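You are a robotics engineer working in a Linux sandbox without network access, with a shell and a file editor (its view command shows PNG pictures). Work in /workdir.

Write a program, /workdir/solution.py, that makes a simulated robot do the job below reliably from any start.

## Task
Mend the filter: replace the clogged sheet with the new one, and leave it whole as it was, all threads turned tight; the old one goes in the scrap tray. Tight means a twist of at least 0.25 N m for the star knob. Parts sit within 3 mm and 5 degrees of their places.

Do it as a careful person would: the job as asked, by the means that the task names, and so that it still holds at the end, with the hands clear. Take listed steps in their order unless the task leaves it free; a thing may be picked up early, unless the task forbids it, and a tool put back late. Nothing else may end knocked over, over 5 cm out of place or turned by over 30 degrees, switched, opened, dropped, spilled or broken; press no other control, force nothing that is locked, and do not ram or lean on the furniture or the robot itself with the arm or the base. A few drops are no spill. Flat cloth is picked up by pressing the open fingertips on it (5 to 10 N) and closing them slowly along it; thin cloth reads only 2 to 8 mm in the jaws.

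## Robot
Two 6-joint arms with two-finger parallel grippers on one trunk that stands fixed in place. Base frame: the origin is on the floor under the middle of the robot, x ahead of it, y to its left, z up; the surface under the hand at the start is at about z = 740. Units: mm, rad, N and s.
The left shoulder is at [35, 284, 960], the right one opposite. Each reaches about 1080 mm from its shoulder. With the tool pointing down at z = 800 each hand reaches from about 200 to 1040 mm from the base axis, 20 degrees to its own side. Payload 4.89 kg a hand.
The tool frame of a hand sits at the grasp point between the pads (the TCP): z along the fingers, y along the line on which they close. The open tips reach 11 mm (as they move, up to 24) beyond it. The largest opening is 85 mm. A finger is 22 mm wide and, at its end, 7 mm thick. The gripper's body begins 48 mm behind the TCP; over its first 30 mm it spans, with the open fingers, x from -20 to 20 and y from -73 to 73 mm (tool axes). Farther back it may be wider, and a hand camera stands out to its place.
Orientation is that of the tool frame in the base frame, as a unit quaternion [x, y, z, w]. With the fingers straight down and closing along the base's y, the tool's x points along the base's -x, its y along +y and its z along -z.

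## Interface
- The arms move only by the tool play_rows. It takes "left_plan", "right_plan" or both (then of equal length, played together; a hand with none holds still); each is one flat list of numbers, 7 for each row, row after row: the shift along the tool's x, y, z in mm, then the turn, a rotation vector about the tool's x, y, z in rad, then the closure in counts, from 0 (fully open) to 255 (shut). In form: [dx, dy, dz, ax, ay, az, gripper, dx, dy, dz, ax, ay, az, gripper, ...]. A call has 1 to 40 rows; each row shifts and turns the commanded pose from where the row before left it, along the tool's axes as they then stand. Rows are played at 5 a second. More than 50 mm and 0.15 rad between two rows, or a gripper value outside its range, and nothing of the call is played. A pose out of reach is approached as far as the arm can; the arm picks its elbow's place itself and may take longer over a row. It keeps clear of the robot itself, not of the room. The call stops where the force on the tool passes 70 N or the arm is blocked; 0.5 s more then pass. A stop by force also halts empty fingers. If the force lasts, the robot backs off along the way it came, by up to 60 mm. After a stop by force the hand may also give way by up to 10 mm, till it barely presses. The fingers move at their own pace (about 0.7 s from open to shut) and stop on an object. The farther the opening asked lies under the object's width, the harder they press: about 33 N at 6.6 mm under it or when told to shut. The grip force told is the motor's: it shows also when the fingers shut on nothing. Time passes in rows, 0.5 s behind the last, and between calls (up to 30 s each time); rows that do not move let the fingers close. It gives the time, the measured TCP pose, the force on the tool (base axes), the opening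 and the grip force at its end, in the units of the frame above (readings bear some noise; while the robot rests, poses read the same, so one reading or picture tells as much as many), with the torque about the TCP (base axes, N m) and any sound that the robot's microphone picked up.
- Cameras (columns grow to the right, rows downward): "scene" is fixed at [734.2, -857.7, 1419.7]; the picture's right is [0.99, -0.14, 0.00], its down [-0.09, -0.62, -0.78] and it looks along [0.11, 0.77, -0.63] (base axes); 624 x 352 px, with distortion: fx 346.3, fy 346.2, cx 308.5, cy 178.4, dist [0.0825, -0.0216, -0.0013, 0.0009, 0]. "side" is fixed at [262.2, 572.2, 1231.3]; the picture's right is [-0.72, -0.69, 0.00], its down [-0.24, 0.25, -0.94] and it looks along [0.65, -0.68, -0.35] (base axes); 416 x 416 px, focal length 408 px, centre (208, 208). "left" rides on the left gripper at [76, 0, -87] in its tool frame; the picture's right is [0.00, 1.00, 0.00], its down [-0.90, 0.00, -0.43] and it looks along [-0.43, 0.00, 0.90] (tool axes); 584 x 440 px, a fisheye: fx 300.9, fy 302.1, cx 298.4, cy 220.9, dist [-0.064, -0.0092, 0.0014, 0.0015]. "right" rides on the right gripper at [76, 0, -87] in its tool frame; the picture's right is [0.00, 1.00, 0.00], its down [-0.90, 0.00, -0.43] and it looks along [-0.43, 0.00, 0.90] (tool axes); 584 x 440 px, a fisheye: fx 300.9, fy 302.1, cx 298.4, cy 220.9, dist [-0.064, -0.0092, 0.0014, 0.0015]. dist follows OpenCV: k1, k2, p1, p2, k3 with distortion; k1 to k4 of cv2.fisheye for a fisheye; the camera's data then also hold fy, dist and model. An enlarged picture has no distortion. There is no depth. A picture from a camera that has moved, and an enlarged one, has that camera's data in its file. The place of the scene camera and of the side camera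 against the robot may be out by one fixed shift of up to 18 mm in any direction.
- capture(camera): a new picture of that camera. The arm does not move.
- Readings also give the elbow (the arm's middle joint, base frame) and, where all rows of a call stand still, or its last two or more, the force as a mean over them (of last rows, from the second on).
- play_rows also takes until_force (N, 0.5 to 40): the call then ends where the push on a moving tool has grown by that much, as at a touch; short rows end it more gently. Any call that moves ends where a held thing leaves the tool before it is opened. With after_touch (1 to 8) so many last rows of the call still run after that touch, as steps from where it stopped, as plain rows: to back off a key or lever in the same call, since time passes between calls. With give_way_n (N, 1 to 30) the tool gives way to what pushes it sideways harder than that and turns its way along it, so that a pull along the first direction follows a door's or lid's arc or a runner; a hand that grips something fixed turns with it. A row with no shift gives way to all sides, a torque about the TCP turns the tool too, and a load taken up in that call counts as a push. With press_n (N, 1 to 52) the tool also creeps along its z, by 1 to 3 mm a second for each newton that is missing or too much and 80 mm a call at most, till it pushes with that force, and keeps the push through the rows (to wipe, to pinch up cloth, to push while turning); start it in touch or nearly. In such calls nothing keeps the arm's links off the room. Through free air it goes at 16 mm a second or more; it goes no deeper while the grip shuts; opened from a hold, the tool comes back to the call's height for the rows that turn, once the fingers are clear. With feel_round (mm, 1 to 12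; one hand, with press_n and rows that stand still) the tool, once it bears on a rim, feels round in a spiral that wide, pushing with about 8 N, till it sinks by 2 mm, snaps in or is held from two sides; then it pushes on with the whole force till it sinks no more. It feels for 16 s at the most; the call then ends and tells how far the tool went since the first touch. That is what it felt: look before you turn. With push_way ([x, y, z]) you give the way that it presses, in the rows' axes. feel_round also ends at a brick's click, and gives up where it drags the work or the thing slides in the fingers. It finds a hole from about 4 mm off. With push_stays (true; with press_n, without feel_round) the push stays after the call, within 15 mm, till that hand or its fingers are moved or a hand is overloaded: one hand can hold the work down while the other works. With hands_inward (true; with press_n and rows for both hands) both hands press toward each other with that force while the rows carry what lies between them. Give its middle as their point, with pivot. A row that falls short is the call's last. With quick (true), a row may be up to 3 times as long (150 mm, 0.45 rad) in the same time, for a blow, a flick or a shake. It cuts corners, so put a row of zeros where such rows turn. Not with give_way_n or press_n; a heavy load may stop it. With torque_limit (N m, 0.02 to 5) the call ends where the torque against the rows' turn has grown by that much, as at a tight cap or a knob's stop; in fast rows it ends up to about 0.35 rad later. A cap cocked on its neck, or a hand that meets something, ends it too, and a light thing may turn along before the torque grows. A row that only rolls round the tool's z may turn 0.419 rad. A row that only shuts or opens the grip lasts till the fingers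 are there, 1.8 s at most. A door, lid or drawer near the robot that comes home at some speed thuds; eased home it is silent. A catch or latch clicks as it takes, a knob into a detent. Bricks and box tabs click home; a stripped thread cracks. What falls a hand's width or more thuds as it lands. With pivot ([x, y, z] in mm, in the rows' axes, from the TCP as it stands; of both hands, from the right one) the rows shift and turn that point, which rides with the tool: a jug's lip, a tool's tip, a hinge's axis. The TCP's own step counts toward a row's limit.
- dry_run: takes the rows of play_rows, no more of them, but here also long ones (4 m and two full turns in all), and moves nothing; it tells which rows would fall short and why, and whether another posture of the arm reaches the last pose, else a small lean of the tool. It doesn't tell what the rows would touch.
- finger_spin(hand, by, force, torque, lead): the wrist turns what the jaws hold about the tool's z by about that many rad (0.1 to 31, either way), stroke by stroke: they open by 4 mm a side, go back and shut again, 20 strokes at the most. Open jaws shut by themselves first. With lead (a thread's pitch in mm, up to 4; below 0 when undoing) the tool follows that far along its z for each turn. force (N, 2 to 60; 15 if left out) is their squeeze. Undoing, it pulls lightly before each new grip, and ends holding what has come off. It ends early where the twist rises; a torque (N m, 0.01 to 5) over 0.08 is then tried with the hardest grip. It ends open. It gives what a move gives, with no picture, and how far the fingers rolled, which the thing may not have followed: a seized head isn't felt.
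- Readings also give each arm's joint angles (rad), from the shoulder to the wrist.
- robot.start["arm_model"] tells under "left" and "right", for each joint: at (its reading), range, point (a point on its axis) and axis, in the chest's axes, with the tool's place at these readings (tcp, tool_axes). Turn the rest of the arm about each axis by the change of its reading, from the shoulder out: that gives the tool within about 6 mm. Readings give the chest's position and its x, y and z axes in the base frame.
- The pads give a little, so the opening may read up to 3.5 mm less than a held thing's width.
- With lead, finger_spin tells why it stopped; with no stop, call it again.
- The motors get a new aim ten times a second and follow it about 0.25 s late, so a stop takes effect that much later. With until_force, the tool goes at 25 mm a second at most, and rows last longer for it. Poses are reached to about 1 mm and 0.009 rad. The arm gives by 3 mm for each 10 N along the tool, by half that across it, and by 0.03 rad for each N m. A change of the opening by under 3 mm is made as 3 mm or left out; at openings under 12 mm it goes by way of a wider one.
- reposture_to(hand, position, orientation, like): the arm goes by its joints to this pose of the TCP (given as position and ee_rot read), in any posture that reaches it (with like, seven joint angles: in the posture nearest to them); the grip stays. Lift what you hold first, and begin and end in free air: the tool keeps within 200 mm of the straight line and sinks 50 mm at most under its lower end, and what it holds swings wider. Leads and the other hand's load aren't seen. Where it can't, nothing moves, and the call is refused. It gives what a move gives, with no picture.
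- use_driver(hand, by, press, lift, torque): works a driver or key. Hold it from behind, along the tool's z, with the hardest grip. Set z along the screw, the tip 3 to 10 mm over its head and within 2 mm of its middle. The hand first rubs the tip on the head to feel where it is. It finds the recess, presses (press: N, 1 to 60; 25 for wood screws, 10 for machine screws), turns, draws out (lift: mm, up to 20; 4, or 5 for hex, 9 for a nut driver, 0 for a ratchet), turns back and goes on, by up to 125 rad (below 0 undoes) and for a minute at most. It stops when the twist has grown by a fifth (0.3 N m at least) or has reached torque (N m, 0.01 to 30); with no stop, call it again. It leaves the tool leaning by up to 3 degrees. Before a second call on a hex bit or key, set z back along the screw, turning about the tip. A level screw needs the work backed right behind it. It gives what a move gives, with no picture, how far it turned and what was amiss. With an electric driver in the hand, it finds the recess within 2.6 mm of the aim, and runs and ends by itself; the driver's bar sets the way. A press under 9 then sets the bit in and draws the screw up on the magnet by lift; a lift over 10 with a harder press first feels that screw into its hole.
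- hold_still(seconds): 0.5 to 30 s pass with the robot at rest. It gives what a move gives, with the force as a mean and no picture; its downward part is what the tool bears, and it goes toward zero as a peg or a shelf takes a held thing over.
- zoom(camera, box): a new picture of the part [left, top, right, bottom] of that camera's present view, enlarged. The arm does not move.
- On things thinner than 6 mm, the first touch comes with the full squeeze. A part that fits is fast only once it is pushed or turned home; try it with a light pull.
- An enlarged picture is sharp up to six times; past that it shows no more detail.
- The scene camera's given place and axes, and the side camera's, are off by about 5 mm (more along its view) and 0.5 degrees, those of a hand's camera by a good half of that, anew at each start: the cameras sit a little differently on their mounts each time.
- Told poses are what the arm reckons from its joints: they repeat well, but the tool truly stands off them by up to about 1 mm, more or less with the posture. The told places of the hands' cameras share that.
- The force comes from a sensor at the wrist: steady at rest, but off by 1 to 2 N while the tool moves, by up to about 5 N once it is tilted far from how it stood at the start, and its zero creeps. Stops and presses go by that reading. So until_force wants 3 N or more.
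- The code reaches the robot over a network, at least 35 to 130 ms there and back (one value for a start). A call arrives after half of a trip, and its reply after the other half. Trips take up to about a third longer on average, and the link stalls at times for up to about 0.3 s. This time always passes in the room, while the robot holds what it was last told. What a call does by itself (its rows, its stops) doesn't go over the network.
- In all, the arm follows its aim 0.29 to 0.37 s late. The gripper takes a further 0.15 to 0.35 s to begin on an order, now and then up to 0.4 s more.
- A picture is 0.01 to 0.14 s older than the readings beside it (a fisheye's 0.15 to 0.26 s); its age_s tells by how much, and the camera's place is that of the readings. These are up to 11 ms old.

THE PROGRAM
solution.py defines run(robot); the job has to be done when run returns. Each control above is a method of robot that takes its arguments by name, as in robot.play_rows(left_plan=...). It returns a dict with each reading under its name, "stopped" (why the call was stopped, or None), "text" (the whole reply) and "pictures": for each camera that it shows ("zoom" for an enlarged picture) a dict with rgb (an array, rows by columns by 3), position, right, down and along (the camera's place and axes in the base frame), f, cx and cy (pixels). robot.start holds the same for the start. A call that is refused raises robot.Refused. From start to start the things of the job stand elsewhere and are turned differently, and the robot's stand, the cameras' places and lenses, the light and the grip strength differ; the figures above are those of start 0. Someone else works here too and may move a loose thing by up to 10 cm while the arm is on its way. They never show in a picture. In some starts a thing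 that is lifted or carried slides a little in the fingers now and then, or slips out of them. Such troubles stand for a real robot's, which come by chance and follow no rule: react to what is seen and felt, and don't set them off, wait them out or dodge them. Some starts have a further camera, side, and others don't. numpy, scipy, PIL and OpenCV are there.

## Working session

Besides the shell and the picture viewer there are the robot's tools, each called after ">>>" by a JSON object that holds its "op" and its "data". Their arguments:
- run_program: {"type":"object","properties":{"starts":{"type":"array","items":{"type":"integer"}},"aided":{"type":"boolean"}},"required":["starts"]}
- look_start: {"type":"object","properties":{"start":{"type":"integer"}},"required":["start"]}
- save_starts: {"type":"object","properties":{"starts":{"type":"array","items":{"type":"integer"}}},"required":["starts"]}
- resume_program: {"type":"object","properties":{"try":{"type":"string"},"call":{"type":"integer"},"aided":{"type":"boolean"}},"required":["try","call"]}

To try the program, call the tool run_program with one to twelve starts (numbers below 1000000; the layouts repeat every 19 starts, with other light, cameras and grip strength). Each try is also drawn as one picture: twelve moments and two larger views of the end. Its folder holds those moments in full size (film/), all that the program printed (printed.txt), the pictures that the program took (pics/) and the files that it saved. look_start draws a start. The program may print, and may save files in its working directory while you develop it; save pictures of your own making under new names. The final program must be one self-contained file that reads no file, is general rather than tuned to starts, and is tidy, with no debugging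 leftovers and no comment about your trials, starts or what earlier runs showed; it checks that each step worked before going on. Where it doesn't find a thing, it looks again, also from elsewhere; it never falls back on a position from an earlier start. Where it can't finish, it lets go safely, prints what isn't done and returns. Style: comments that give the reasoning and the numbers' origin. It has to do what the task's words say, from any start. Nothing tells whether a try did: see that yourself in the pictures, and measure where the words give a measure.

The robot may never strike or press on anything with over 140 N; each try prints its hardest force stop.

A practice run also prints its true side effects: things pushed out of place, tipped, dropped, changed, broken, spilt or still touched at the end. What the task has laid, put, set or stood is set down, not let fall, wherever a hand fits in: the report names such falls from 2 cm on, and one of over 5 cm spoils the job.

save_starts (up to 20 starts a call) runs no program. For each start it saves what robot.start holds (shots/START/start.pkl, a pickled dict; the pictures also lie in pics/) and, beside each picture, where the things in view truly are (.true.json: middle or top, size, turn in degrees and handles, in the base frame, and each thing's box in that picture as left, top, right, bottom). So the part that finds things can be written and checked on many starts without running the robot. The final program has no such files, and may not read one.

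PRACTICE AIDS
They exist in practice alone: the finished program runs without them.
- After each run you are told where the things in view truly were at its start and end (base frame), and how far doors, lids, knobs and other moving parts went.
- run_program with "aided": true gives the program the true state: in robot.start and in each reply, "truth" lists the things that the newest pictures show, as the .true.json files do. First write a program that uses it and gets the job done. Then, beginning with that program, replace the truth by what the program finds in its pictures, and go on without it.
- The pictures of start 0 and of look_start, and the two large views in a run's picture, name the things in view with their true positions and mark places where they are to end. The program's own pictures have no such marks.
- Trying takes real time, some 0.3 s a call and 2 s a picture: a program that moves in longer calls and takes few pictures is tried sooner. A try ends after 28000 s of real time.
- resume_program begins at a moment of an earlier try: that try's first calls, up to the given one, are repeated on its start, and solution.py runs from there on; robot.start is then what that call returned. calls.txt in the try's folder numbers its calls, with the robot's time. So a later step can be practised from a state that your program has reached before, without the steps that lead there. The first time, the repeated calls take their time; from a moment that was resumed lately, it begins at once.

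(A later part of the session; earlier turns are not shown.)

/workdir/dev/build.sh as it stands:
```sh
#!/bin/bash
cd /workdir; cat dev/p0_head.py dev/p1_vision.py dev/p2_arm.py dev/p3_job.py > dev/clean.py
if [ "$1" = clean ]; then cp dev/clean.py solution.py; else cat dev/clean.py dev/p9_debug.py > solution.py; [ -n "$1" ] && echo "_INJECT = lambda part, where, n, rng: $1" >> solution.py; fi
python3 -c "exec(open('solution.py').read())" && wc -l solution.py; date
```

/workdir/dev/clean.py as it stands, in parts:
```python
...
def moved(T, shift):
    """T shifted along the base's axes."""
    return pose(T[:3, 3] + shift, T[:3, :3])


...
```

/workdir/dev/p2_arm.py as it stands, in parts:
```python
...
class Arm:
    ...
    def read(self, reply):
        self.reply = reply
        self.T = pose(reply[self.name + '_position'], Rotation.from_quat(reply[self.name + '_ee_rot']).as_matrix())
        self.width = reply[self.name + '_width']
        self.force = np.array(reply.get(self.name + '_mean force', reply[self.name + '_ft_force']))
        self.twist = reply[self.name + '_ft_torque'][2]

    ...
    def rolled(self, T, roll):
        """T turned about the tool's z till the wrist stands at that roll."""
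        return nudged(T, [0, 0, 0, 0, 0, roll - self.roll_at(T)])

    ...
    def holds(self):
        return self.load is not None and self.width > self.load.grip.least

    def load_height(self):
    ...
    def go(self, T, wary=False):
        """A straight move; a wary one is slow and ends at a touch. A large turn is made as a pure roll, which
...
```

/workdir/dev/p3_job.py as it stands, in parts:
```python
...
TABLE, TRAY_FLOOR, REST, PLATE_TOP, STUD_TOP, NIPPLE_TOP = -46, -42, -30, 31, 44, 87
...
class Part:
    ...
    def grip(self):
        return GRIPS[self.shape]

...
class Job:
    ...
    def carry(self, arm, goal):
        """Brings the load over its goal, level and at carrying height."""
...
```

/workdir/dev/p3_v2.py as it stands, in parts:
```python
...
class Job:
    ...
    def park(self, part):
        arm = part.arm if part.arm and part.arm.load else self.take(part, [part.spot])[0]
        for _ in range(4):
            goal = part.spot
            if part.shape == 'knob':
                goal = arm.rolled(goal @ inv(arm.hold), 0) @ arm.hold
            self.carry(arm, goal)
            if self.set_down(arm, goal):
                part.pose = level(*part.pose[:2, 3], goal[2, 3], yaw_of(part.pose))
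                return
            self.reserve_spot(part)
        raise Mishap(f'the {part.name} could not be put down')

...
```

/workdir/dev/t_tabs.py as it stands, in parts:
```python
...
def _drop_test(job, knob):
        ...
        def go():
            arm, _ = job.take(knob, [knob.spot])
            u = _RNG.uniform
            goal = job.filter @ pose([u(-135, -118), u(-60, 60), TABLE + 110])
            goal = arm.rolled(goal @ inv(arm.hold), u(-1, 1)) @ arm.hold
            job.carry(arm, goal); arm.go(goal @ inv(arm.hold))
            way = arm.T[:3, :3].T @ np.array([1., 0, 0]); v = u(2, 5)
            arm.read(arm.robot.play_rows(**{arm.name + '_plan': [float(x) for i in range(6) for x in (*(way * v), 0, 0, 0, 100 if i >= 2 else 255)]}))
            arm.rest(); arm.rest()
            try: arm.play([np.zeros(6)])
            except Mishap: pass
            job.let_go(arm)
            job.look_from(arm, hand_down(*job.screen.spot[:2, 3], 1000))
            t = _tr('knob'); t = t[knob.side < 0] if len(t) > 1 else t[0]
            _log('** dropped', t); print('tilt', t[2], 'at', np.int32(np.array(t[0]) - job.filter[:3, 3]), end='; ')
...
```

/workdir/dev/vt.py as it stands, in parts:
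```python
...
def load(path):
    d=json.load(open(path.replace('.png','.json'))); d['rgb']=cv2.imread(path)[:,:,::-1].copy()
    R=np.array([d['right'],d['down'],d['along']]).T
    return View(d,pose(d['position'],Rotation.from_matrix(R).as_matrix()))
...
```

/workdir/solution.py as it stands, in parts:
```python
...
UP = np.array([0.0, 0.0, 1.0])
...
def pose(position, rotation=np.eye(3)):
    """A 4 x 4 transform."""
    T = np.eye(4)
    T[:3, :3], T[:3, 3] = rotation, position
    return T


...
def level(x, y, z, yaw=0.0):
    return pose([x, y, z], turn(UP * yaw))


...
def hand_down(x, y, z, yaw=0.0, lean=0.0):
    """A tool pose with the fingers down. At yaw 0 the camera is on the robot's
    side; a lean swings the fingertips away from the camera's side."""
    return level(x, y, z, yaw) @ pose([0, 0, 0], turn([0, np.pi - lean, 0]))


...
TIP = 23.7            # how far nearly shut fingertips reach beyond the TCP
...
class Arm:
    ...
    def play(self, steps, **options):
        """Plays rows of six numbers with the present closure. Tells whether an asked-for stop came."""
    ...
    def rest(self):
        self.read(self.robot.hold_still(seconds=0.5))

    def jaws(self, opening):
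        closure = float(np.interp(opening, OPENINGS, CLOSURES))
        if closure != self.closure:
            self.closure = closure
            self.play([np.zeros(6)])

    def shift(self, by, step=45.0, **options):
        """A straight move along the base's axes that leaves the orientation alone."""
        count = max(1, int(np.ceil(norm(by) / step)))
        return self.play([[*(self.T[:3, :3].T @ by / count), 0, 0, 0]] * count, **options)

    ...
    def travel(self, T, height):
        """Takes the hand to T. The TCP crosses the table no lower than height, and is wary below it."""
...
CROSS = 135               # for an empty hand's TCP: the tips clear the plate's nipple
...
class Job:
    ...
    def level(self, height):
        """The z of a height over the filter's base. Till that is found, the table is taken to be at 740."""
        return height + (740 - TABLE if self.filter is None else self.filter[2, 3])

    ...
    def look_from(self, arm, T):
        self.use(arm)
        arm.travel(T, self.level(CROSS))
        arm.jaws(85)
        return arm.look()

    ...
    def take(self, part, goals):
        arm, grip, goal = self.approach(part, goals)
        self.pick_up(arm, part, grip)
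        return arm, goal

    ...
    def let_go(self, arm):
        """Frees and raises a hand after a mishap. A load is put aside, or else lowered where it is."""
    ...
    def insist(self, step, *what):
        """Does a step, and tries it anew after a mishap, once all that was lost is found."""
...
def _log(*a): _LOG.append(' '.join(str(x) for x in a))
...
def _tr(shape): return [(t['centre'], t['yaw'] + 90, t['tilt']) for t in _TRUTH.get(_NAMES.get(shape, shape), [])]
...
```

```bash
cd /workdir/dev && python3 - <<'E'
s=open('p2_arm.py').read()
a="""        return self.load is not None and self.width > self.load.grip.least
"""
b="""        # Just after a slip the jaws are still on their way, so the stop's words count as well as the opening.
        slipped = 'left the tool' in (self.reply.get('stopped') or '')
        return self.load is not None and self.width > self.load.grip.least and not slipped
"""
assert a in s
open('p2_arm.py','w').write(s.replace(a,b))
s=open('t_tabs.py').read()
s=s.replace("u(-135, -118), u(-60, 60), TABLE + 110","u(-113, -109), u(-35, 35), TABLE + 60").replace("job.carry(arm, goal); arm.go(goal @ inv(arm.hold))","job.carry(arm, moved(goal, [-45, 0, 0])); arm.go(moved(goal, [-45, 0, 0]) @ inv(arm.hold))")
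s=s.replace("goal = arm.rolled(goal @ inv(arm.hold), u(-1, 1)) @ arm.hold","goal = arm.rolled(goal @ inv(arm.hold), 0) @ arm.hold")
s=s.replace("v = u(2, 5)","v = u(1, 1)").replace("for i in range(6) for x in (*(way * v), 0, 0, 0, 100 if i >= 2 else 255)","for i in range(6) for x in (*(way * [0, 0, 0, 0, 0, 0][i]), 0, 0, 0, 255)")
print(s)
E
grep -n "tabs\|TABS" /workdir/dev/p3_job.py | head
```

```text
# ---- test harness: a knob is let fall in front of the filter, toward its tabs
def _drop_test(job, knob):
    for k in range(4):
        def go():
            arm, _ = job.take(knob, [knob.spot])
            u = _RNG.uniform
            goal = job.filter @ pose([u(-113, -109), u(-35, 35), TABLE + 60])
            goal = arm.rolled(goal @ inv(arm.hold), 0) @ arm.hold
            job.carry(arm, moved(goal, [-45, 0, 0])); arm.go(moved(goal, [-45, 0, 0]) @ inv(arm.hold))
            way = arm.T[:3, :3].T @ np.array([1., 0, 0]); v = u(1, 1)
            arm.read(arm.robot.play_rows(**{arm.name + '_plan': [float(x) for i in range(6) for x in (*(way * [0, 0, 0, 0, 0, 0][i]), 0, 0, 0, 255)]}))
            arm.rest(); arm.rest()
            try: arm.play([np.zeros(6)])
            except Mishap: pass
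            job.let_go(arm)
            job.look_from(arm, hand_down(*job.screen.spot[:2, 3], 1000))
            t = _tr('knob'); t = t[knob.side < 0] if len(t) > 1 else t[0]
            _log('** dropped', t); print('tilt', t[2], 'at', np.int32(np.array(t[0]) - job.filter[:3, 3]), end='; ')
        job.insist(go)
        job.insist(job.park, knob); print('ok')
_plan = Job.plan
def _p(job):
    knob = job.knobs[1]
    return _plan(job)[:4] + [('off', job.take_off, knob), ('test', lambda: _drop_test(job, knob))]
Job.plan = _p

662:        """Drags out a knob that lies at the filter's foot, where the tabs keep an upright hand from it."""
664:        # Leaning by 30 degrees, the fingers pass 5 mm in front of the tabs. Opened to 75 mm,
681:            # Under the tabs a knob shows only in part, so there any black blob is taken for it.
```

```bash
cd /workdir/dev && cat > t_tabs.py <<'E'
# ---- test harness: a knob is let fall in front of the filter and pushed under its tabs
def _drop_test(job, knob):
    def truth(arm):
        job.look_from(arm, hand_down(*job.screen.spot[:2, 3], 1000))
        t = _tr('knob'); t = t[knob.side < 0] if len(t) > 1 else t[0]
        return t, np.array(t[0]) - job.filter[:3, 3]
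    for k in range(4):
        def go():
            arm, _ = job.take(knob, [knob.spot])
            u = _RNG.uniform
            goal = job.filter @ pose([-150, u(-30, 30), TABLE + 100])
            goal = arm.rolled(goal @ inv(arm.hold), u(-1, 1)) @ arm.hold
            job.carry(arm, goal); arm.go(goal @ inv(arm.hold))
            arm.read(arm.robot.play_rows(**{arm.name + '_plan': [0., 0, 0, 0, 0, 0, 100]}))
            arm.rest(); arm.rest()
            try: arm.play([np.zeros(6)])
            except Mishap: pass
            job.let_go(arm)
            t, p = truth(arm)
            if -200 < p[0] < -90 and abs(p[1]) < 70:
                T = job.filter @ hand_down(p[0] - 45, p[1], TABLE + 9, lean=np.pi / 6) @ pose([0, 0, -TIP])
                arm.jaws(15); arm.travel(moved(T, UP * 70), job.level(CROSS)); arm.go(T, wary=True)
                arm.shift(np.array([u(-92, -78) - p[0] + 14, 0, 0]), 5, until_force=4)
                arm.shift(np.array([-40., 0, 40])); job.let_go(arm)
                t, p = truth(arm)
            _log('** dropped', t); print('tilt', t[2], 'at', np.int32(p), end='; ')
        job.insist(go)
        job.insist(job.park, knob); print('ok')
_plan = Job.plan
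def _p(job):
    knob = job.knobs[1]
    return _plan(job)[:4] + [('off', job.take_off, knob), ('test', lambda: _drop_test(job, knob))]
Job.plan = _p
E
./build.sh; cat t_tabs.py >> ../solution.py
```

```text
1443 solution.py
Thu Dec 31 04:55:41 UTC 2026
```

>>> {"op": "run_program", "data": {"starts": [102,105,110,116], "aided": true}}

```text
start 102: the program ran to its end; ended at 719 s after 366 calls; force stops 0; side effects: filter knob on the floor; picture: runs/031_start102/film.png
truly, at the start (base frame, mm): new sheet middle [933.0, 219.0, 758.0], turned -107.0 degrees; hop screen middle [860.0, 0.0, 806.0], turned -90.0 degrees; filter frame middle [860.0, 0.0, 797.0], turned -90.0 degrees; pressure plate middle [860.0, 0.0, 840.0], turned -90.0 degrees; star knob middle [860.0, 68.0, 833.0], turned -90.0 degrees; star knob middle [860.0, -68.0, 833.0], turned -90.0 degrees; clogged sheet middle [860.0, 0.0, 788.0], turned -90.0 degrees; scrap tray top [880.0, -320.0, 744.0], turned -90.0 degrees; sheet rest middle [837.0, 249.0, 748.0], turned -107.0 degrees
truly, at the end (base frame, mm): new sheet middle [935.0, 218.0, 758.0], turned -107.0 degrees; hop screen middle [860.0, 0.0, 806.0], turned -90.0 degrees; filter frame middle [860.0, 0.0, 797.0], turned -90.0 degrees; pressure plate middle [860.0, 0.0, 840.0], turned -90.0 degrees; star knob middle [-625.0, -340.0, 16.0], turned -99.0 degrees; star knob middle [860.0, -68.0, 833.0], turned -90.0 degrees; clogged sheet middle [860.0, 0.0, 788.0], turned -90.0 degrees; scrap tray top [880.0, -320.0, 744.0], turned -90.0 degrees
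Mishap: the left knob is not where it was left
tilt 90 at [-145  207  -25]; ok
tilt 180 at [-1484  -340  -769]; Stopped, as the left knob was not found. Not done: test

start 105: the program ran to its end; ended at 1377 s after 665 calls; force stops 0; side effects: none; picture: runs/031_start105/film.png
truly, at the start (base frame, mm): new sheet middle [893.0, 153.0, 758.0], turned -80.0 degrees; hop screen middle [860.0, -50.0, 806.0], turned -90.0 degrees; filter frame middle [860.0, -50.0, 797.0], turned -90.0 degrees; pressure plate middle [860.0, -50.0, 840.0], turned -90.0 degrees; star knob middle [860.0, 18.0, 833.0], turned -90.0 degrees; star knob middle [860.0, -118.0, 833.0], turned -90.0 degrees; clogged sheet middle [860.0, -50.0, 788.0], turned -90.0 degrees; scrap tray top [880.0, -370.0, 744.0], turned -90.0 degrees; sheet rest middle [794.0, 135.0, 748.0], turned -80.0 degrees; scrap tray middle [880.0, -370.0, 755.0], turned -90.0 degrees
truly, at the end (base frame, mm): new sheet middle [893.0, 154.0, 758.0], turned -81.0 degrees; hop screen middle [860.0, -50.0, 806.0], turned -90.0 degrees; filter frame middle [860.0, -50.0, 797.0], turned -90.0 degrees; pressure plate middle [860.0, -50.0, 840.0], turned -90.0 degrees; star knob middle [685.0, 221.0, 756.0], turned 25.0 degrees; star knob middle [860.0, -118.0, 833.0], turned -90.0 degrees; clogged sheet middle [860.0, -50.0, 788.0], turned -90.0 degrees; scrap tray top [880.0, -370.0, 744.0], turned -90.0 degrees
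tilt 1 at [-148  -16   69]; Mishap: the left knob has left the fingers
ok
tilt 0 at [-96 -18 -30]; ok
tilt 0 at [-90 -11 -30]; ok
tilt 90 at [-96  49 -26]; Mishap: the left knob has left the fingers
ok
Done: the new sheet is in, both knobs are tight, and the old sheet lies in the tray.

start 110: the program ran to its end; ended at 1196 s after 600 calls; force stops 0; side effects: none; picture: runs/031_start110/film.png
truly, at the start (base frame, mm): new sheet middle [876.0, 276.0, 758.0], turned -105.0 degrees; hop screen middle [810.0, 0.0, 806.0], turned -90.0 degrees; filter frame middle [810.0, 0.0, 797.0], turned -90.0 degrees; pressure plate middle [810.0, 0.0, 840.0], turned -90.0 degrees; star knob middle [810.0, 68.0, 833.0], turned -90.0 degrees; star knob middle [810.0, -68.0, 833.0], turned -90.0 degrees; clogged sheet middle [810.0, 0.0, 788.0], turned -90.0 degrees; scrap tray top [830.0, -320.0, 744.0], turned -90.0 degrees; scrap tray middle [830.0, -320.0, 755.0], turned -90.0 degrees; sheet rest middle [779.0, 302.0, 748.0], turned -105.0 degrees
truly, at the end (base frame, mm): new sheet middle [876.0, 276.0, 758.0], turned -105.0 degrees; hop screen middle [810.0, 0.0, 806.0], turned -90.0 degrees; filter frame middle [810.0, 0.0, 797.0], turned -90.0 degrees; pressure plate middle [810.0, 0.0, 840.0], turned -90.0 degrees; star knob middle [740.0, 187.0, 756.0], turned 82.0 degrees; star knob middle [810.0, -68.0, 833.0], turned -90.0 degrees; clogged sheet middle [810.0, 0.0, 788.0], turned -90.0 degrees; scrap tray top [830.0, -320.0, 744.0], turned -90.0 degrees
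tilt 0 at [-86 -22 -30]; Mishap: nothing is felt where a thing was seen
ok
tilt 0 at [-86 -19 -30]; ok
tilt 180 at [-168 -146  -29]; ok
tilt 180 at [-88  66 -30]; ok
Done: the new sheet is in, both knobs are tight, and the old sheet lies in the tray.

start 116: the program ran to its end; ended at 1285 s after 667 calls; force stops 0; side effects: none; picture: runs/031_start116/film.png
truly, at the start (base frame, mm): new sheet middle [908.0, 428.0, 758.0], turned -82.0 degrees; hop screen middle [860.0, 100.0, 806.0], turned -90.0 degrees; filter frame middle [860.0, 100.0, 797.0], turned -90.0 degrees; pressure plate middle [860.0, 100.0, 840.0], turned -90.0 degrees; star knob middle [860.0, 168.0, 833.0], turned -90.0 degrees; star knob middle [860.0, 32.0, 833.0], turned -90.0 degrees; clogged sheet middle [860.0, 100.0, 788.0], turned -90.0 degrees; scrap tray top [880.0, -220.0, 744.0], turned -90.0 degrees; sheet rest middle [810.0, 414.0, 748.0], turned -82.0 degrees
truly, at the end (base frame, mm): new sheet middle [908.0, 428.0, 758.0], turned -82.0 degrees; hop screen middle [860.0, 100.0, 806.0], turned -90.0 degrees; filter frame middle [860.0, 100.0, 797.0], turned -90.0 degrees; pressure plate middle [860.0, 100.0, 840.0], turned -90.0 degrees; star knob middle [685.0, 267.0, 756.0], turned -32.0 degrees; star knob middle [860.0, 32.0, 833.0], turned -90.0 degrees; clogged sheet middle [860.0, 100.0, 788.0], turned -90.0 degrees; scrap tray top [880.0, -220.0, 744.0], turned -90.0 degrees
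tilt 90 at [-86  26 -26]; ok
tilt 180 at [-238  149  -30]; ok
tilt 0 at [-149  -23   70]; ok
tilt 90 at [-87 -56 -26]; ok
Done: the new sheet is in, both knobs are tight, and the old sheet lies in the tray.
```

```bash
cd /workdir/runs && grep -n "== draw_out\|\*\* dropped\|match_knob\|search knob r30\|== find_knob\|== park\|!!\|== feel_top" 031_start110/log.txt | awk '/dropped/{n++} n==1' | cut -c1-150 | head -22; grep -c "== draw_out" 031_*/log.txt
```

```text
310:** dropped ([724.0, -22.0, 756.0], 46.0, 0)
312:== find_knob left knob
321:    search knob r30 (720.1 -22.4 740.5 y-0.0 t0.000) 0.53
322:== draw_out left knob 
333:== find_knob left knob 
340:    search knob r30 (727.7 0.1 740.5 y-0.0 t0.000) 0.09
345:    match_knob knob (647.6 -22.4 740.5 y-20.5 t0.000) 0.49 truth [([649.0, -22.0, 756.0], 45.0, 0), ([810.0, -68.0, 833.0], 0.0, 0)]
350:    match_knob knob on its side (727.6 -9.9 817.5 y163.7 t0.000) 0.21 truth [([649.0, -22.0, 756.0], 45.0, 0), ([810.0, -68.0, 833.0], 0.0, 0)]
358:    match_knob knob (647.6 -22.4 740.5 y-16.1 t0.000) 0.54 truth [([649.0, -22.0, 756.0], 45.0, 0), ([810.0, -68.0, 833.0], 0.0, 0)]
359:== feel_top right  
364:!! feel_top Mishap('nothing is felt where a thing was seen')
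365:!! find_knob Mishap('nothing is felt where a thing was seen')
366:!! find_knob Mishap('nothing is felt where a thing was seen')
367:!! retrieve Mishap('nothing is felt where a thing was seen')
372:== find_knob left knob
378:    search knob r30 (740.2 0.1 740.5 y-0.0 t0.000) 0.06
383:    match_knob knob (664.7 45.6 740.5 y-17.5 t0.000) 0.52 truth [([666.0, 47.0, 756.0], 46.0, 0), ([810.0, -68.0, 833.0], 0.0, 0)]
388:    match_knob knob on its side (727.6 -12.4 817.5 y154.2 t0.000) 0.21 truth [([666.0, 47.0, 756.0], 46.0, 0), ([810.0, -68.0, 833.0], 0.0, 0)]
399:    match_knob knob (665.1 47.0 740.5 y-13.1 t0.000) 0.56 truth [([666.0, 47.0, 756.0], 46.0, 0), ([810.0, -68.0, 833.0], 0.0, 0)]
400:== feel_top left  
406:== park left knob
415:    match_knob knob (665.1 47.0 739.9 y-14.4 t0.000) 0.56 truth [([666.0, 47.0, 756.0], 46.0, 0), ([810.0, -68.0, 833.0], 0.0, 0)]
031_start102/log.txt:0
031_start105/log.txt:3
031_start110/log.txt:3
031_start116/log.txt:2
```

```bash
cd /workdir/dev && ./build.sh clean && cp clean.py clean_v2.py && awk 'length>120' ../solution.py; python3 -m pyflakes ../solution.py 2>&1 | head; grep -n -A32 "def find_knob" ../solution.py
```

```text
1358 solution.py
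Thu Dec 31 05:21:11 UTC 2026
python3.13: No module named pyflakes
1228:    def find_knob(self, knob, draws=2):
1229-        """Finds where and how a knob lies. A picture does not tell on what, so its height is felt."""
1230-        mistaken = []
1231-        for view, near, reach in self.searches(knob):
1232-            # Under the tabs a knob shows only in part, so there any black blob is taken for it.
1233-            score, T = search(view, 'knob', self.filter @ pose([-100, 0, TABLE]), 30, [0])
1234-            if draws and score > 0.4:
1235-                self.draw_out(knob, T)
1236-                return self.find_knob(knob, draws - 1)
1237-            for place in mistaken:
1238-                view.hide(place, 28)
1239-            on_plate = self.filter @ pose(UP * PLATE_TOP)
1240-            score, T, shape = best_of([match_knob(view, near, reach), match_knob(view, on_plate, 85)])
1241-            arm = self.nearest_arm(T)
1242-            above = arm.rolled(hand_down(*T[:3, 3]), 0)
1243-            if score < 0.25 or arm.posture(above)[0] > MAX_STRETCH:
1244-                continue
1245-            self.hover(arm, T, above, 165)
1246-            score, seen, shape = match_knob(self.look_for(knob, arm.look()), T, 40)
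1247-            if score > 0.38:
1248-                x, y, z = apply(inv(self.filter), seen[:3, 3])
1249-                if draws and -115 < x < -55 and abs(y) < 75 and z < 0:
1250-                    self.draw_out(knob, seen)
1251-                    return self.find_knob(knob, draws - 1)
1252-                height = 41.5 if shape == 'knob on its side' else KNOB_TOP
1253-                knob.pose, knob.shape = seen, shape
1254-                knob.pose = at_height(seen, self.feel_top(arm, moved(seen, UP * height), 35) - height)
1255-                return
1256-            mistaken.append(apply(T, UP * 20))
1257-
1258-    def retrieve(self, knob):
1259-        """Finds a knob and stands it up. That takes a leaning hand, and so room: it is done on the screen's spot,
1260-        which is free whenever knobs are handled, with the knob so laid that the nearer hand leans to its own side."""
```

>>> {"op": "run_program", "data": {"starts": [3001,3002,3003,3004,3005,3006,3007,3008,3009,3010,3011,3012]}}

```text
start 3001: the program ran to its end; ended at 1346 s after 770 calls; force stops 0; side effects: none; picture: runs/032_start3001/film.png
truly, at the start (base frame, mm): new sheet middle [848.0, 270.0, 758.0], turned -84.0 degrees; hop screen middle [810.0, 0.0, 806.0], turned -90.0 degrees; filter frame middle [810.0, 0.0, 797.0], turned -90.0 degrees; pressure plate middle [810.0, 0.0, 840.0], turned -90.0 degrees; star knob middle [810.0, 68.0, 833.0], turned -90.0 degrees; star knob middle [810.0, -68.0, 833.0], turned -90.0 degrees; clogged sheet middle [810.0, 0.0, 788.0], turned -90.0 degrees; scrap tray top [830.0, -320.0, 744.0], turned -90.0 degrees; sheet rest middle [748.0, 259.0, 748.0], turned -84.0 degrees; scrap tray middle [830.0, -320.0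, 755.0], turned -90.0 degrees
truly, at the end (base frame, mm): new sheet middle [809.0, 0.0, 788.0], turned -90.0 degrees; hop screen middle [810.0, -1.0, 806.0], turned -90.0 degrees; filter frame middle [810.0, 0.0, 797.0], turned -90.0 degrees; pressure plate middle [810.0, 0.0, 840.0], turned -90.0 degrees; star knob middle [810.0, 68.0, 833.0], turned -2.0 degrees; star knob middle [810.0, -68.0, 833.0], turned -147.0 degrees; clogged sheet middle [830.0, -322.0, 746.0], turned -90.0 degrees; scrap tray top [830.0, -320.0, 744.0], turned -90.0 degrees
Mishap: the right knob has left the fingers
Done: the new sheet is in, both knobs are tight, and the old sheet lies in the tray.

start 3002: the program ran to its end; ended at 1251 s after 696 calls; force stops 0; side effects: none; picture: runs/032_start3002/film.png
truly, at the start (base frame, mm): new sheet middle [886.0, 199.0, 758.0], turned -106.0 degrees; hop screen middle [860.0, -50.0, 806.0], turned -90.0 degrees; filter frame middle [860.0, -50.0, 797.0], turned -90.0 degrees; pressure plate middle [860.0, -50.0, 840.0], turned -90.0 degrees; star knob middle [860.0, 18.0, 833.0], turned -90.0 degrees; star knob middle [860.0, -118.0, 833.0], turned -90.0 degrees; clogged sheet middle [860.0, -50.0, 788.0], turned -90.0 degrees; scrap tray top [880.0, -370.0, 744.0], turned -90.0 degrees
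truly, at the end (base frame, mm): new sheet middle [860.0, -50.0, 788.0], turned -90.0 degrees; hop screen middle [860.0, -49.0, 806.0], turned -90.0 degrees; filter frame middle [860.0, -50.0, 797.0], turned -90.0 degrees; pressure plate middle [860.0, -50.0, 840.0], turned -90.0 degrees; star knob middle [860.0, 18.0, 833.0], turned 3.0 degrees; star knob middle [860.0, -118.0, 833.0], turned -45.0 degrees; clogged sheet middle [880.0, -371.0, 746.0], turned -90.0 degrees; scrap tray top [880.0, -370.0, 744.0], turned -90.0 degrees
Done: the new sheet is in, both knobs are tight, and the old sheet lies in the tray.

start 3003: the program ran to its end; ended at 1213 s after 709 calls; force stops 0; side effects: none; picture: runs/032_start3003/film.png
truly, at the start (base frame, mm): new sheet middle [881.0, 352.0, 758.0], turned -65.0 degrees; hop screen middle [810.0, 0.0, 806.0], turned -90.0 degrees; filter frame middle [810.0, 0.0, 797.0], turned -90.0 degrees; pressure plate middle [810.0, 0.0, 840.0], turned -90.0 degrees; star knob middle [810.0, 68.0, 833.0], turned -90.0 degrees; star knob middle [810.0, -68.0, 833.0], turned -90.0 degrees; clogged sheet middle [810.0, 0.0, 788.0], turned -90.0 degrees; scrap tray top [830.0, -320.0, 744.0], turned -90.0 degrees; scrap tray middle [830.0, -320.0, 755.0], turned -90.0 degrees
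truly, at the end (base frame, mm): new sheet middle [810.0, -1.0, 788.0], turned -90.0 degrees; hop screen middle [809.0, 1.0, 806.0], turned -90.0 degrees; filter frame middle [810.0, 0.0, 797.0], turned -90.0 degrees; pressure plate middle [810.0, 0.0, 840.0], turned -90.0 degrees; star knob middle [810.0, 68.0, 833.0], turned 4.0 degrees; star knob middle [810.0, -68.0, 833.0], turned -41.0 degrees; clogged sheet middle [831.0, -320.0, 746.0], turned -90.0 degrees; scrap tray top [830.0, -320.0, 744.0], turned -90.0 degrees
Done: the new sheet is in, both knobs are tight, and the old sheet lies in the tray.

start 3004: the program ran to its end; ended at 1179 s after 702 calls; force stops 0; side effects: none; picture: runs/032_start3004/film.png
truly, at the start (base frame, mm): new sheet middle [908.0, 428.0, 758.0], turned -82.0 degrees; hop screen middle [860.0, 100.0, 806.0], turned -90.0 degrees; filter frame middle [860.0, 100.0, 797.0], turned -90.0 degrees; pressure plate middle [860.0, 100.0, 840.0], turned -90.0 degrees; star knob middle [860.0, 168.0, 833.0], turned -90.0 degrees; star knob middle [860.0, 32.0, 833.0], turned -90.0 degrees; clogged sheet middle [860.0, 100.0, 788.0], turned -90.0 degrees; scrap tray top [880.0, -220.0, 744.0], turned -90.0 degrees
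truly, at the end (base frame, mm): new sheet middle [859.0, 100.0, 788.0], turned -90.0 degrees; hop screen middle [860.0, 100.0, 806.0], turned -90.0 degrees; filter frame middle [860.0, 100.0, 797.0], turned -90.0 degrees; pressure plate middle [860.0, 101.0, 840.0], turned -90.0 degrees; star knob middle [860.0, 168.0, 833.0], turned -47.0 degrees; star knob middle [860.0, 32.0, 833.0], turned -9.0 degrees; clogged sheet middle [881.0, -220.0, 746.0], turned -90.0 degrees; scrap tray top [880.0, -220.0, 744.0], turned -90.0 degrees
Done: the new sheet is in, both knobs are tight, and the old sheet lies in the tray.

start 3005: the program ran to its end; ended at 1259 s after 735 calls; force stops 0; side effects: none; picture: runs/032_start3005/film.png
truly, at the start (base frame, mm): new sheet middle [873.0, 308.0, 758.0], turned -89.0 degrees; hop screen middle [810.0, 50.0, 806.0], turned -90.0 degrees; filter frame middle [810.0, 50.0, 797.0], turned -90.0 degrees; pressure plate middle [810.0, 50.0, 840.0], turned -90.0 degrees; star knob middle [810.0, 118.0, 833.0], turned -90.0 degrees; star knob middle [810.0, -18.0, 833.0], turned -90.0 degrees; clogged sheet middle [810.0, 50.0, 788.0], turned -90.0 degrees; scrap tray top [830.0, -270.0, 744.0], turned -90.0 degrees; scrap tray middle [830.0, -270.0, 755.0], turned -90.0 degrees; sheet rest middle [773.0, 307.0, 748.0], turned -89.0 degrees
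truly, at the end (base frame, mm): new sheet middle [811.0, 50.0, 788.0], turned -90.0 degrees; hop screen middle [809.0, 50.0, 806.0], turned -90.0 degrees; filter frame middle [810.0, 51.0, 797.0], turned -90.0 degrees; pressure plate middle [810.0, 51.0, 840.0], turned -90.0 degrees; star knob middle [810.0, 118.0, 833.0], turned -11.0 degrees; star knob middle [810.0, -18.0, 833.0], turned -32.0 degrees; clogged sheet middle [831.0, -270.0, 746.0], turned -90.0 degrees; scrap tray top [830.0, -270.0, 744.0], turned -90.0 degrees; sheet rest middle [773.0, 307.0, 748.0], turned -89.0 degrees
Mishap: the left knob has left the fingers
Done: the new sheet is in, both knobs are tight, and the old sheet lies in the tray.

start 3006: the program ran to its end; ended at 1268 s after 723 calls; force stops 0; side effects: none; picture: runs/032_start3006/film.png
truly, at the start (base frame, mm): new sheet middle [884.0, 193.0, 758.0], turned -95.0 degrees; hop screen middle [810.0, 0.0, 806.0], turned -90.0 degrees; filter frame middle [810.0, 0.0, 797.0], turned -90.0 degrees; pressure plate middle [810.0, 0.0, 840.0], turned -90.0 degrees; star knob middle [810.0, 68.0, 833.0], turned -90.0 degrees; star knob middle [810.0, -68.0, 833.0], turned -90.0 degrees; clogged sheet middle [810.0, 0.0, 788.0], turned -90.0 degrees; scrap tray top [830.0, -320.0, 744.0], turned -90.0 degrees
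truly, at the end (base frame, mm): new sheet middle [810.0, 0.0, 788.0], turned -90.0 degrees; hop screen middle [810.0, -1.0, 806.0], turned -90.0 degrees; filter frame middle [810.0, -1.0, 797.0], turned -90.0 degrees; pressure plate middle [810.0, 0.0, 840.0], turned -90.0 degrees; star knob middle [810.0, 68.0, 833.0], turned 4.0 degrees; star knob middle [810.0, -68.0, 833.0], turned -40.0 degrees; clogged sheet middle [830.0, -319.0, 746.0], turned -90.0 degrees; scrap tray top [830.0, -320.0, 744.0], turned -90.0 degrees
Mishap: the new sheet has left the fingers
Done: the new sheet is in, both knobs are tight, and the old sheet lies in the tray.

start 3007: the program ran to its end; ended at 1183 s after 697 calls; force stops 0; side effects: none; picture: runs/032_start3007/film.png
truly, at the start (base frame, mm): new sheet middle [898.0, 378.0, 758.0], turned -82.0 degrees; hop screen middle [810.0, 100.0, 806.0], turned -90.0 degrees; filter frame middle [810.0, 100.0, 797.0], turned -90.0 degrees; pressure plate middle [810.0, 100.0, 840.0], turned -90.0 degrees; star knob middle [810.0, 168.0, 833.0], turned -90.0 degrees; star knob middle [810.0, 32.0, 833.0], turned -90.0 degrees; clogged sheet middle [810.0, 100.0, 788.0], turned -90.0 degrees; scrap tray top [830.0, -220.0, 744.0], turned -90.0 degrees
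truly, at the end (base frame, mm): new sheet middle [809.0, 100.0, 788.0], turned -90.0 degrees; hop screen middle [809.0, 99.0, 806.0], turned -90.0 degrees; filter frame middle [810.0, 100.0, 797.0], turned -90.0 degrees; pressure plate middle [810.0, 100.0, 840.0], turned -90.0 degrees; star knob middle [810.0, 168.0, 833.0], turned -66.0 degrees; star knob middle [810.0, 32.0, 833.0], turned -18.0 degrees; clogged sheet middle [829.0, -218.0, 746.0], turned -90.0 degrees; scrap tray top [830.0, -220.0, 744.0], turned -90.0 degrees
Done: the new sheet is in, both knobs are tight, and the old sheet lies in the tray.

start 3008: the program ran to its end; ended at 1216 s after 696 calls; force stops 0; side effects: none; picture: runs/032_start3008/film.png
truly, at the start (base frame, mm): new sheet middle [863.0, 316.0, 758.0], turned -107.0 degrees; hop screen middle [810.0, 100.0, 806.0], turned -90.0 degrees; filter frame middle [810.0, 100.0, 797.0], turned -90.0 degrees; pressure plate middle [810.0, 100.0, 840.0], turned -90.0 degrees; star knob middle [810.0, 168.0, 833.0], turned -90.0 degrees; star knob middle [810.0, 32.0, 833.0], turned -90.0 degrees; clogged sheet middle [810.0, 100.0, 788.0], turned -90.0 degrees; scrap tray top [830.0, -220.0, 744.0], turned -90.0 degrees; scrap tray middle [830.0, -220.0, 755.0], turned -90.0 degrees
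truly, at the end (base frame, mm): new sheet middle [811.0, 100.0, 788.0], turned -90.0 degrees; hop screen middle [811.0, 100.0, 806.0], turned -90.0 degrees; filter frame middle [810.0, 100.0, 797.0], turned -90.0 degrees; pressure plate middle [810.0, 99.0, 840.0], turned -90.0 degrees; star knob middle [810.0, 168.0, 833.0], turned -49.0 degrees; star knob middle [810.0, 32.0, 833.0], turned -19.0 degrees; clogged sheet middle [830.0, -220.0, 746.0], turned -90.0 degrees; scrap tray top [830.0, -220.0, 744.0], turned -90.0 degrees; sheet rest middle [767.0, 345.0, 748.0], turned -107.0 degrees
Done: the new sheet is in, both knobs are tight, and the old sheet lies in the tray.

start 3009: the program ran to its end; ended at 1241 s after 697 calls; force stops 0; side effects: none; picture: runs/032_start3009/film.png
truly, at the start (base frame, mm): new sheet middle [933.0, 219.0, 758.0], turned -107.0 degrees; hop screen middle [860.0, 0.0, 806.0], turned -90.0 degrees; filter frame middle [860.0, 0.0, 797.0], turned -90.0 degrees; pressure plate middle [860.0, 0.0, 840.0], turned -90.0 degrees; star knob middle [860.0, 68.0, 833.0], turned -90.0 degrees; star knob middle [860.0, -68.0, 833.0], turned -90.0 degrees; clogged sheet middle [860.0, 0.0, 788.0], turned -90.0 degrees; scrap tray top [880.0, -320.0, 744.0], turned -90.0 degrees
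truly, at the end (base frame, mm): new sheet middle [860.0, 0.0, 788.0], turned -90.0 degrees; hop screen middle [859.0, 0.0, 806.0], turned -90.0 degrees; filter frame middle [860.0, 0.0, 797.0], turned -90.0 degrees; pressure plate middle [860.0, 0.0, 840.0], turned -90.0 degrees; star knob middle [860.0, 68.0, 833.0], turned 6.0 degrees; star knob middle [860.0, -68.0, 833.0], turned -38.0 degrees; clogged sheet middle [880.0, -320.0, 746.0], turned -90.0 degrees; scrap tray top [880.0, -320.0, 744.0], turned -90.0 degrees
Done: the new sheet is in, both knobs are tight, and the old sheet lies in the tray.

start 3010: the program ran to its end; ended at 1205 s after 704 calls; force stops 0; side effects: none; picture: runs/032_start3010/film.png
truly, at the start (base frame, mm): new sheet middle [921.0, 315.0, 758.0], turned -72.0 degrees; hop screen middle [860.0, 50.0, 806.0], turned -90.0 degrees; filter frame middle [860.0, 50.0, 797.0], turned -90.0 degrees; pressure plate middle [860.0, 50.0, 840.0], turned -90.0 degrees; star knob middle [860.0, 118.0, 833.0], turned -90.0 degrees; star knob middle [860.0, -18.0, 833.0], turned -90.0 degrees; clogged sheet middle [860.0, 50.0, 788.0], turned -90.0 degrees; scrap tray top [880.0, -270.0, 744.0], turned -90.0 degrees
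truly, at the end (base frame, mm): new sheet middle [860.0, 50.0, 788.0], turned -90.0 degrees; hop screen middle [860.0, 49.0, 806.0], turned -90.0 degrees; filter frame middle [860.0, 50.0, 797.0], turned -90.0 degrees; pressure plate middle [860.0, 49.0, 840.0], turned -90.0 degrees; star knob middle [860.0, 118.0, 833.0], turned -48.0 degrees; star knob middle [860.0, -18.0, 833.0], turned -38.0 degrees; clogged sheet middle [881.0, -270.0, 746.0], turned -90.0 degrees; scrap tray top [880.0, -270.0, 744.0], turned -90.0 degrees
Done: the new sheet is in, both knobs are tight, and the old sheet lies in the tray.

start 3011: the program ran to its end; ended at 1202 s after 693 calls; force stops 0; side effects: none; picture: runs/032_start3011/film.png
truly, at the start (base frame, mm): new sheet middle [850.0, 251.0, 758.0], turned -97.0 degrees; hop screen middle [810.0, 50.0, 806.0], turned -90.0 degrees; filter frame middle [810.0, 50.0, 797.0], turned -90.0 degrees; pressure plate middle [810.0, 50.0, 840.0], turned -90.0 degrees; star knob middle [810.0, 118.0, 833.0], turned -90.0 degrees; star knob middle [810.0, -18.0, 833.0], turned -90.0 degrees; clogged sheet middle [810.0, 50.0, 788.0], turned -90.0 degrees; scrap tray top [830.0, -270.0, 744.0], turned -90.0 degrees; scrap tray middle [830.0, -270.0, 755.0], turned -90.0 degrees
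truly, at the end (base frame, mm): new sheet middle [810.0, 51.0, 788.0], turned -90.0 degrees; hop screen middle [810.0, 50.0, 806.0], turned -90.0 degrees; filter frame middle [810.0, 51.0, 797.0], turned -90.0 degrees; pressure plate middle [810.0, 51.0, 840.0], turned -90.0 degrees; star knob middle [810.0, 118.0, 833.0], turned -50.0 degrees; star knob middle [810.0, -18.0, 833.0], turned -40.0 degrees; clogged sheet middle [830.0, -270.0, 746.0], turned -90.0 degrees; scrap tray top [830.0, -270.0, 744.0], turned -90.0 degrees; sheet rest middle [750.0, 262.0, 748.0], turned -97.0 degrees
Done: the new sheet is in, both knobs are tight, and the old sheet lies in the tray.

start 3012: the program ran to its end; ended at 1197 s after 695 calls; force stops 0; side effects: none; picture: runs/032_start3012/film.png
truly, at the start (base frame, mm): new sheet middle [893.0, 153.0, 758.0], turned -80.0 degrees; hop screen middle [860.0, -50.0, 806.0], turned -90.0 degrees; filter frame middle [860.0, -50.0, 797.0], turned -90.0 degrees; pressure plate middle [860.0, -50.0, 840.0], turned -90.0 degrees; star knob middle [860.0, 18.0, 833.0], turned -90.0 degrees; star knob middle [860.0, -118.0, 833.0], turned -90.0 degrees; clogged sheet middle [860.0, -50.0, 788.0], turned -90.0 degrees; scrap tray top [880.0, -370.0, 744.0], turned -90.0 degrees; sheet rest middle [794.0, 135.0, 748.0], turned -80.0 degrees
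truly, at the end (base frame, mm): new sheet middle [861.0, -51.0, 788.0], turned -90.0 degrees; hop screen middle [861.0, -51.0, 806.0], turned -90.0 degrees; filter frame middle [860.0, -50.0, 797.0], turned -90.0 degrees; pressure plate middle [859.0, -51.0, 840.0], turned -90.0 degrees; star knob middle [860.0, 18.0, 833.0], turned 6.0 degrees; star knob middle [860.0, -118.0, 833.0], turned -43.0 degrees; clogged sheet middle [879.0, -370.0, 746.0], turned -89.0 degrees; scrap tray top [880.0, -370.0, 744.0], turned -90.0 degrees
Done: the new sheet is in, both knobs are tight, and the old sheet lies in the tray.
```

```bash
cd /workdir && cmp solution.py dev/clean_v2.py && cmp solution.py runs/032_start3012/solution.py && echo "same as the version run" && grep -n "open(\|pickle\|truth\|_log\|imwrite" solution.py; ls runs/032_start3001 runs/032_start3001/film; tail -n 45 runs/032_start3001/calls.txt | cut -c1-200; cat runs/032_*/printed.txt | sort | uniq -c
```

```text
same as the version run
925:                self.lower_and_open(arm)
937:                self.lower_and_open(arm)
1284:    def lower_and_open(self, arm):
1299:                self.lower_and_open(arm)
runs/032_start3001:
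calls.txt
film
film.png
pics
printed.txt
solution.py

runs/032_start3001/film:
00_0s.png
01_44s.png
02_81s.png
03_134s.png
04_213s.png
05_331s.png
06_457s.png
07_629s.png
08_776s.png
09_956s.png
10_1117s.png
11_1346s.png
726 1283.3 s hold_still
727 1285.5 s play_rows
728 1286.5 s hold_still
729 1287.4 s play_rows
730 1288.4 s play_rows
731 1289.3 s play_rows
732 1290.6 s play_rows
733 1291.9 s play_rows
734 1292.8 s play_rows
735 1293.7 s play_rows
736 1294.9 s play_rows
737 1297.9 s play_rows
738 1300.8 s play_rows
739 1301.9 s hold_still
740 1301.9 s capture
741 1303.8 s play_rows
742 1306.8 s play_rows
743 1309.7 s play_rows
744 1310.7 s hold_still
745 1311.6 s play_rows
746 1313.3 s play_rows
747 1314.5 s play_rows
748 1315.4 s play_rows
749 1318.3 s play_rows
750 1319.3 s hold_still
751 1321.5 s play_rows
752 1322.6 s hold_still
753 1323.5 s play_rows
754 1324.4 s play_rows
755 1325.3 s play_rows
756 1326.2 s play_rows
757 1327.5 s play_rows
758 1328.9 s play_rows
759 1329.8 s play_rows
760 1330.7 s play_rows
761 1334.5 s play_rows
762 1337.8 s play_rows
763 1340.2 s play_rows
764 1341.2 s hold_still
765 1341.3 s capture
766 1342.4 s hold_still
767 1342.4 s capture
768 1343.7 s hold_still
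769 1343.7 s capture
770 1346.4 s play_rows
     12 Done: the new sheet is in, both knobs are tight, and the old sheet lies in the tray.
      1 Mishap: the left knob has left the fingers
      1 Mishap: the new sheet has left the fingers
      1 Mishap: the right knob has left the fingers
```

View /workdir/runs/032_start3006/film.png

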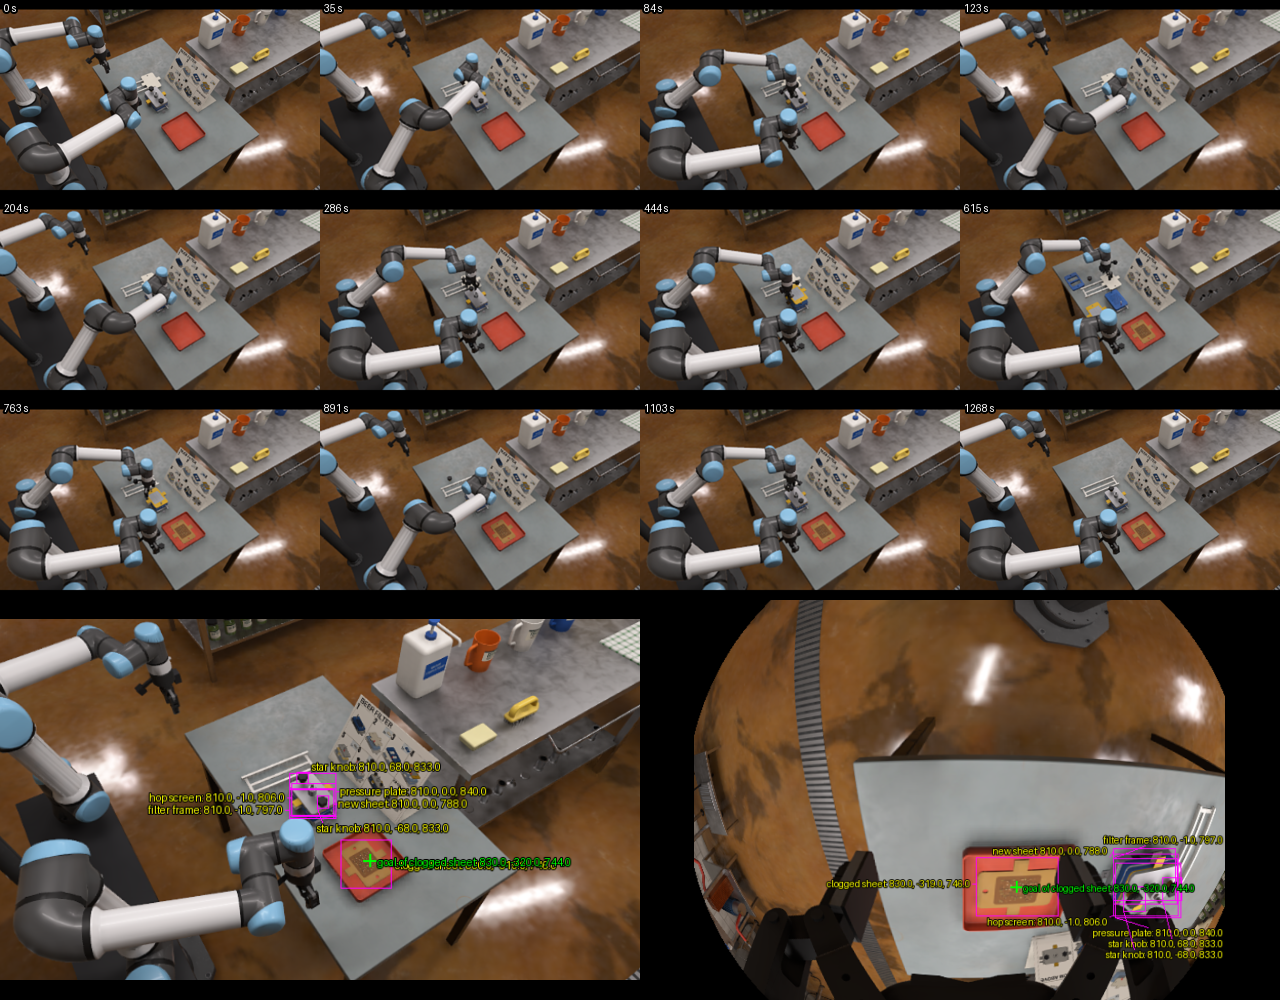

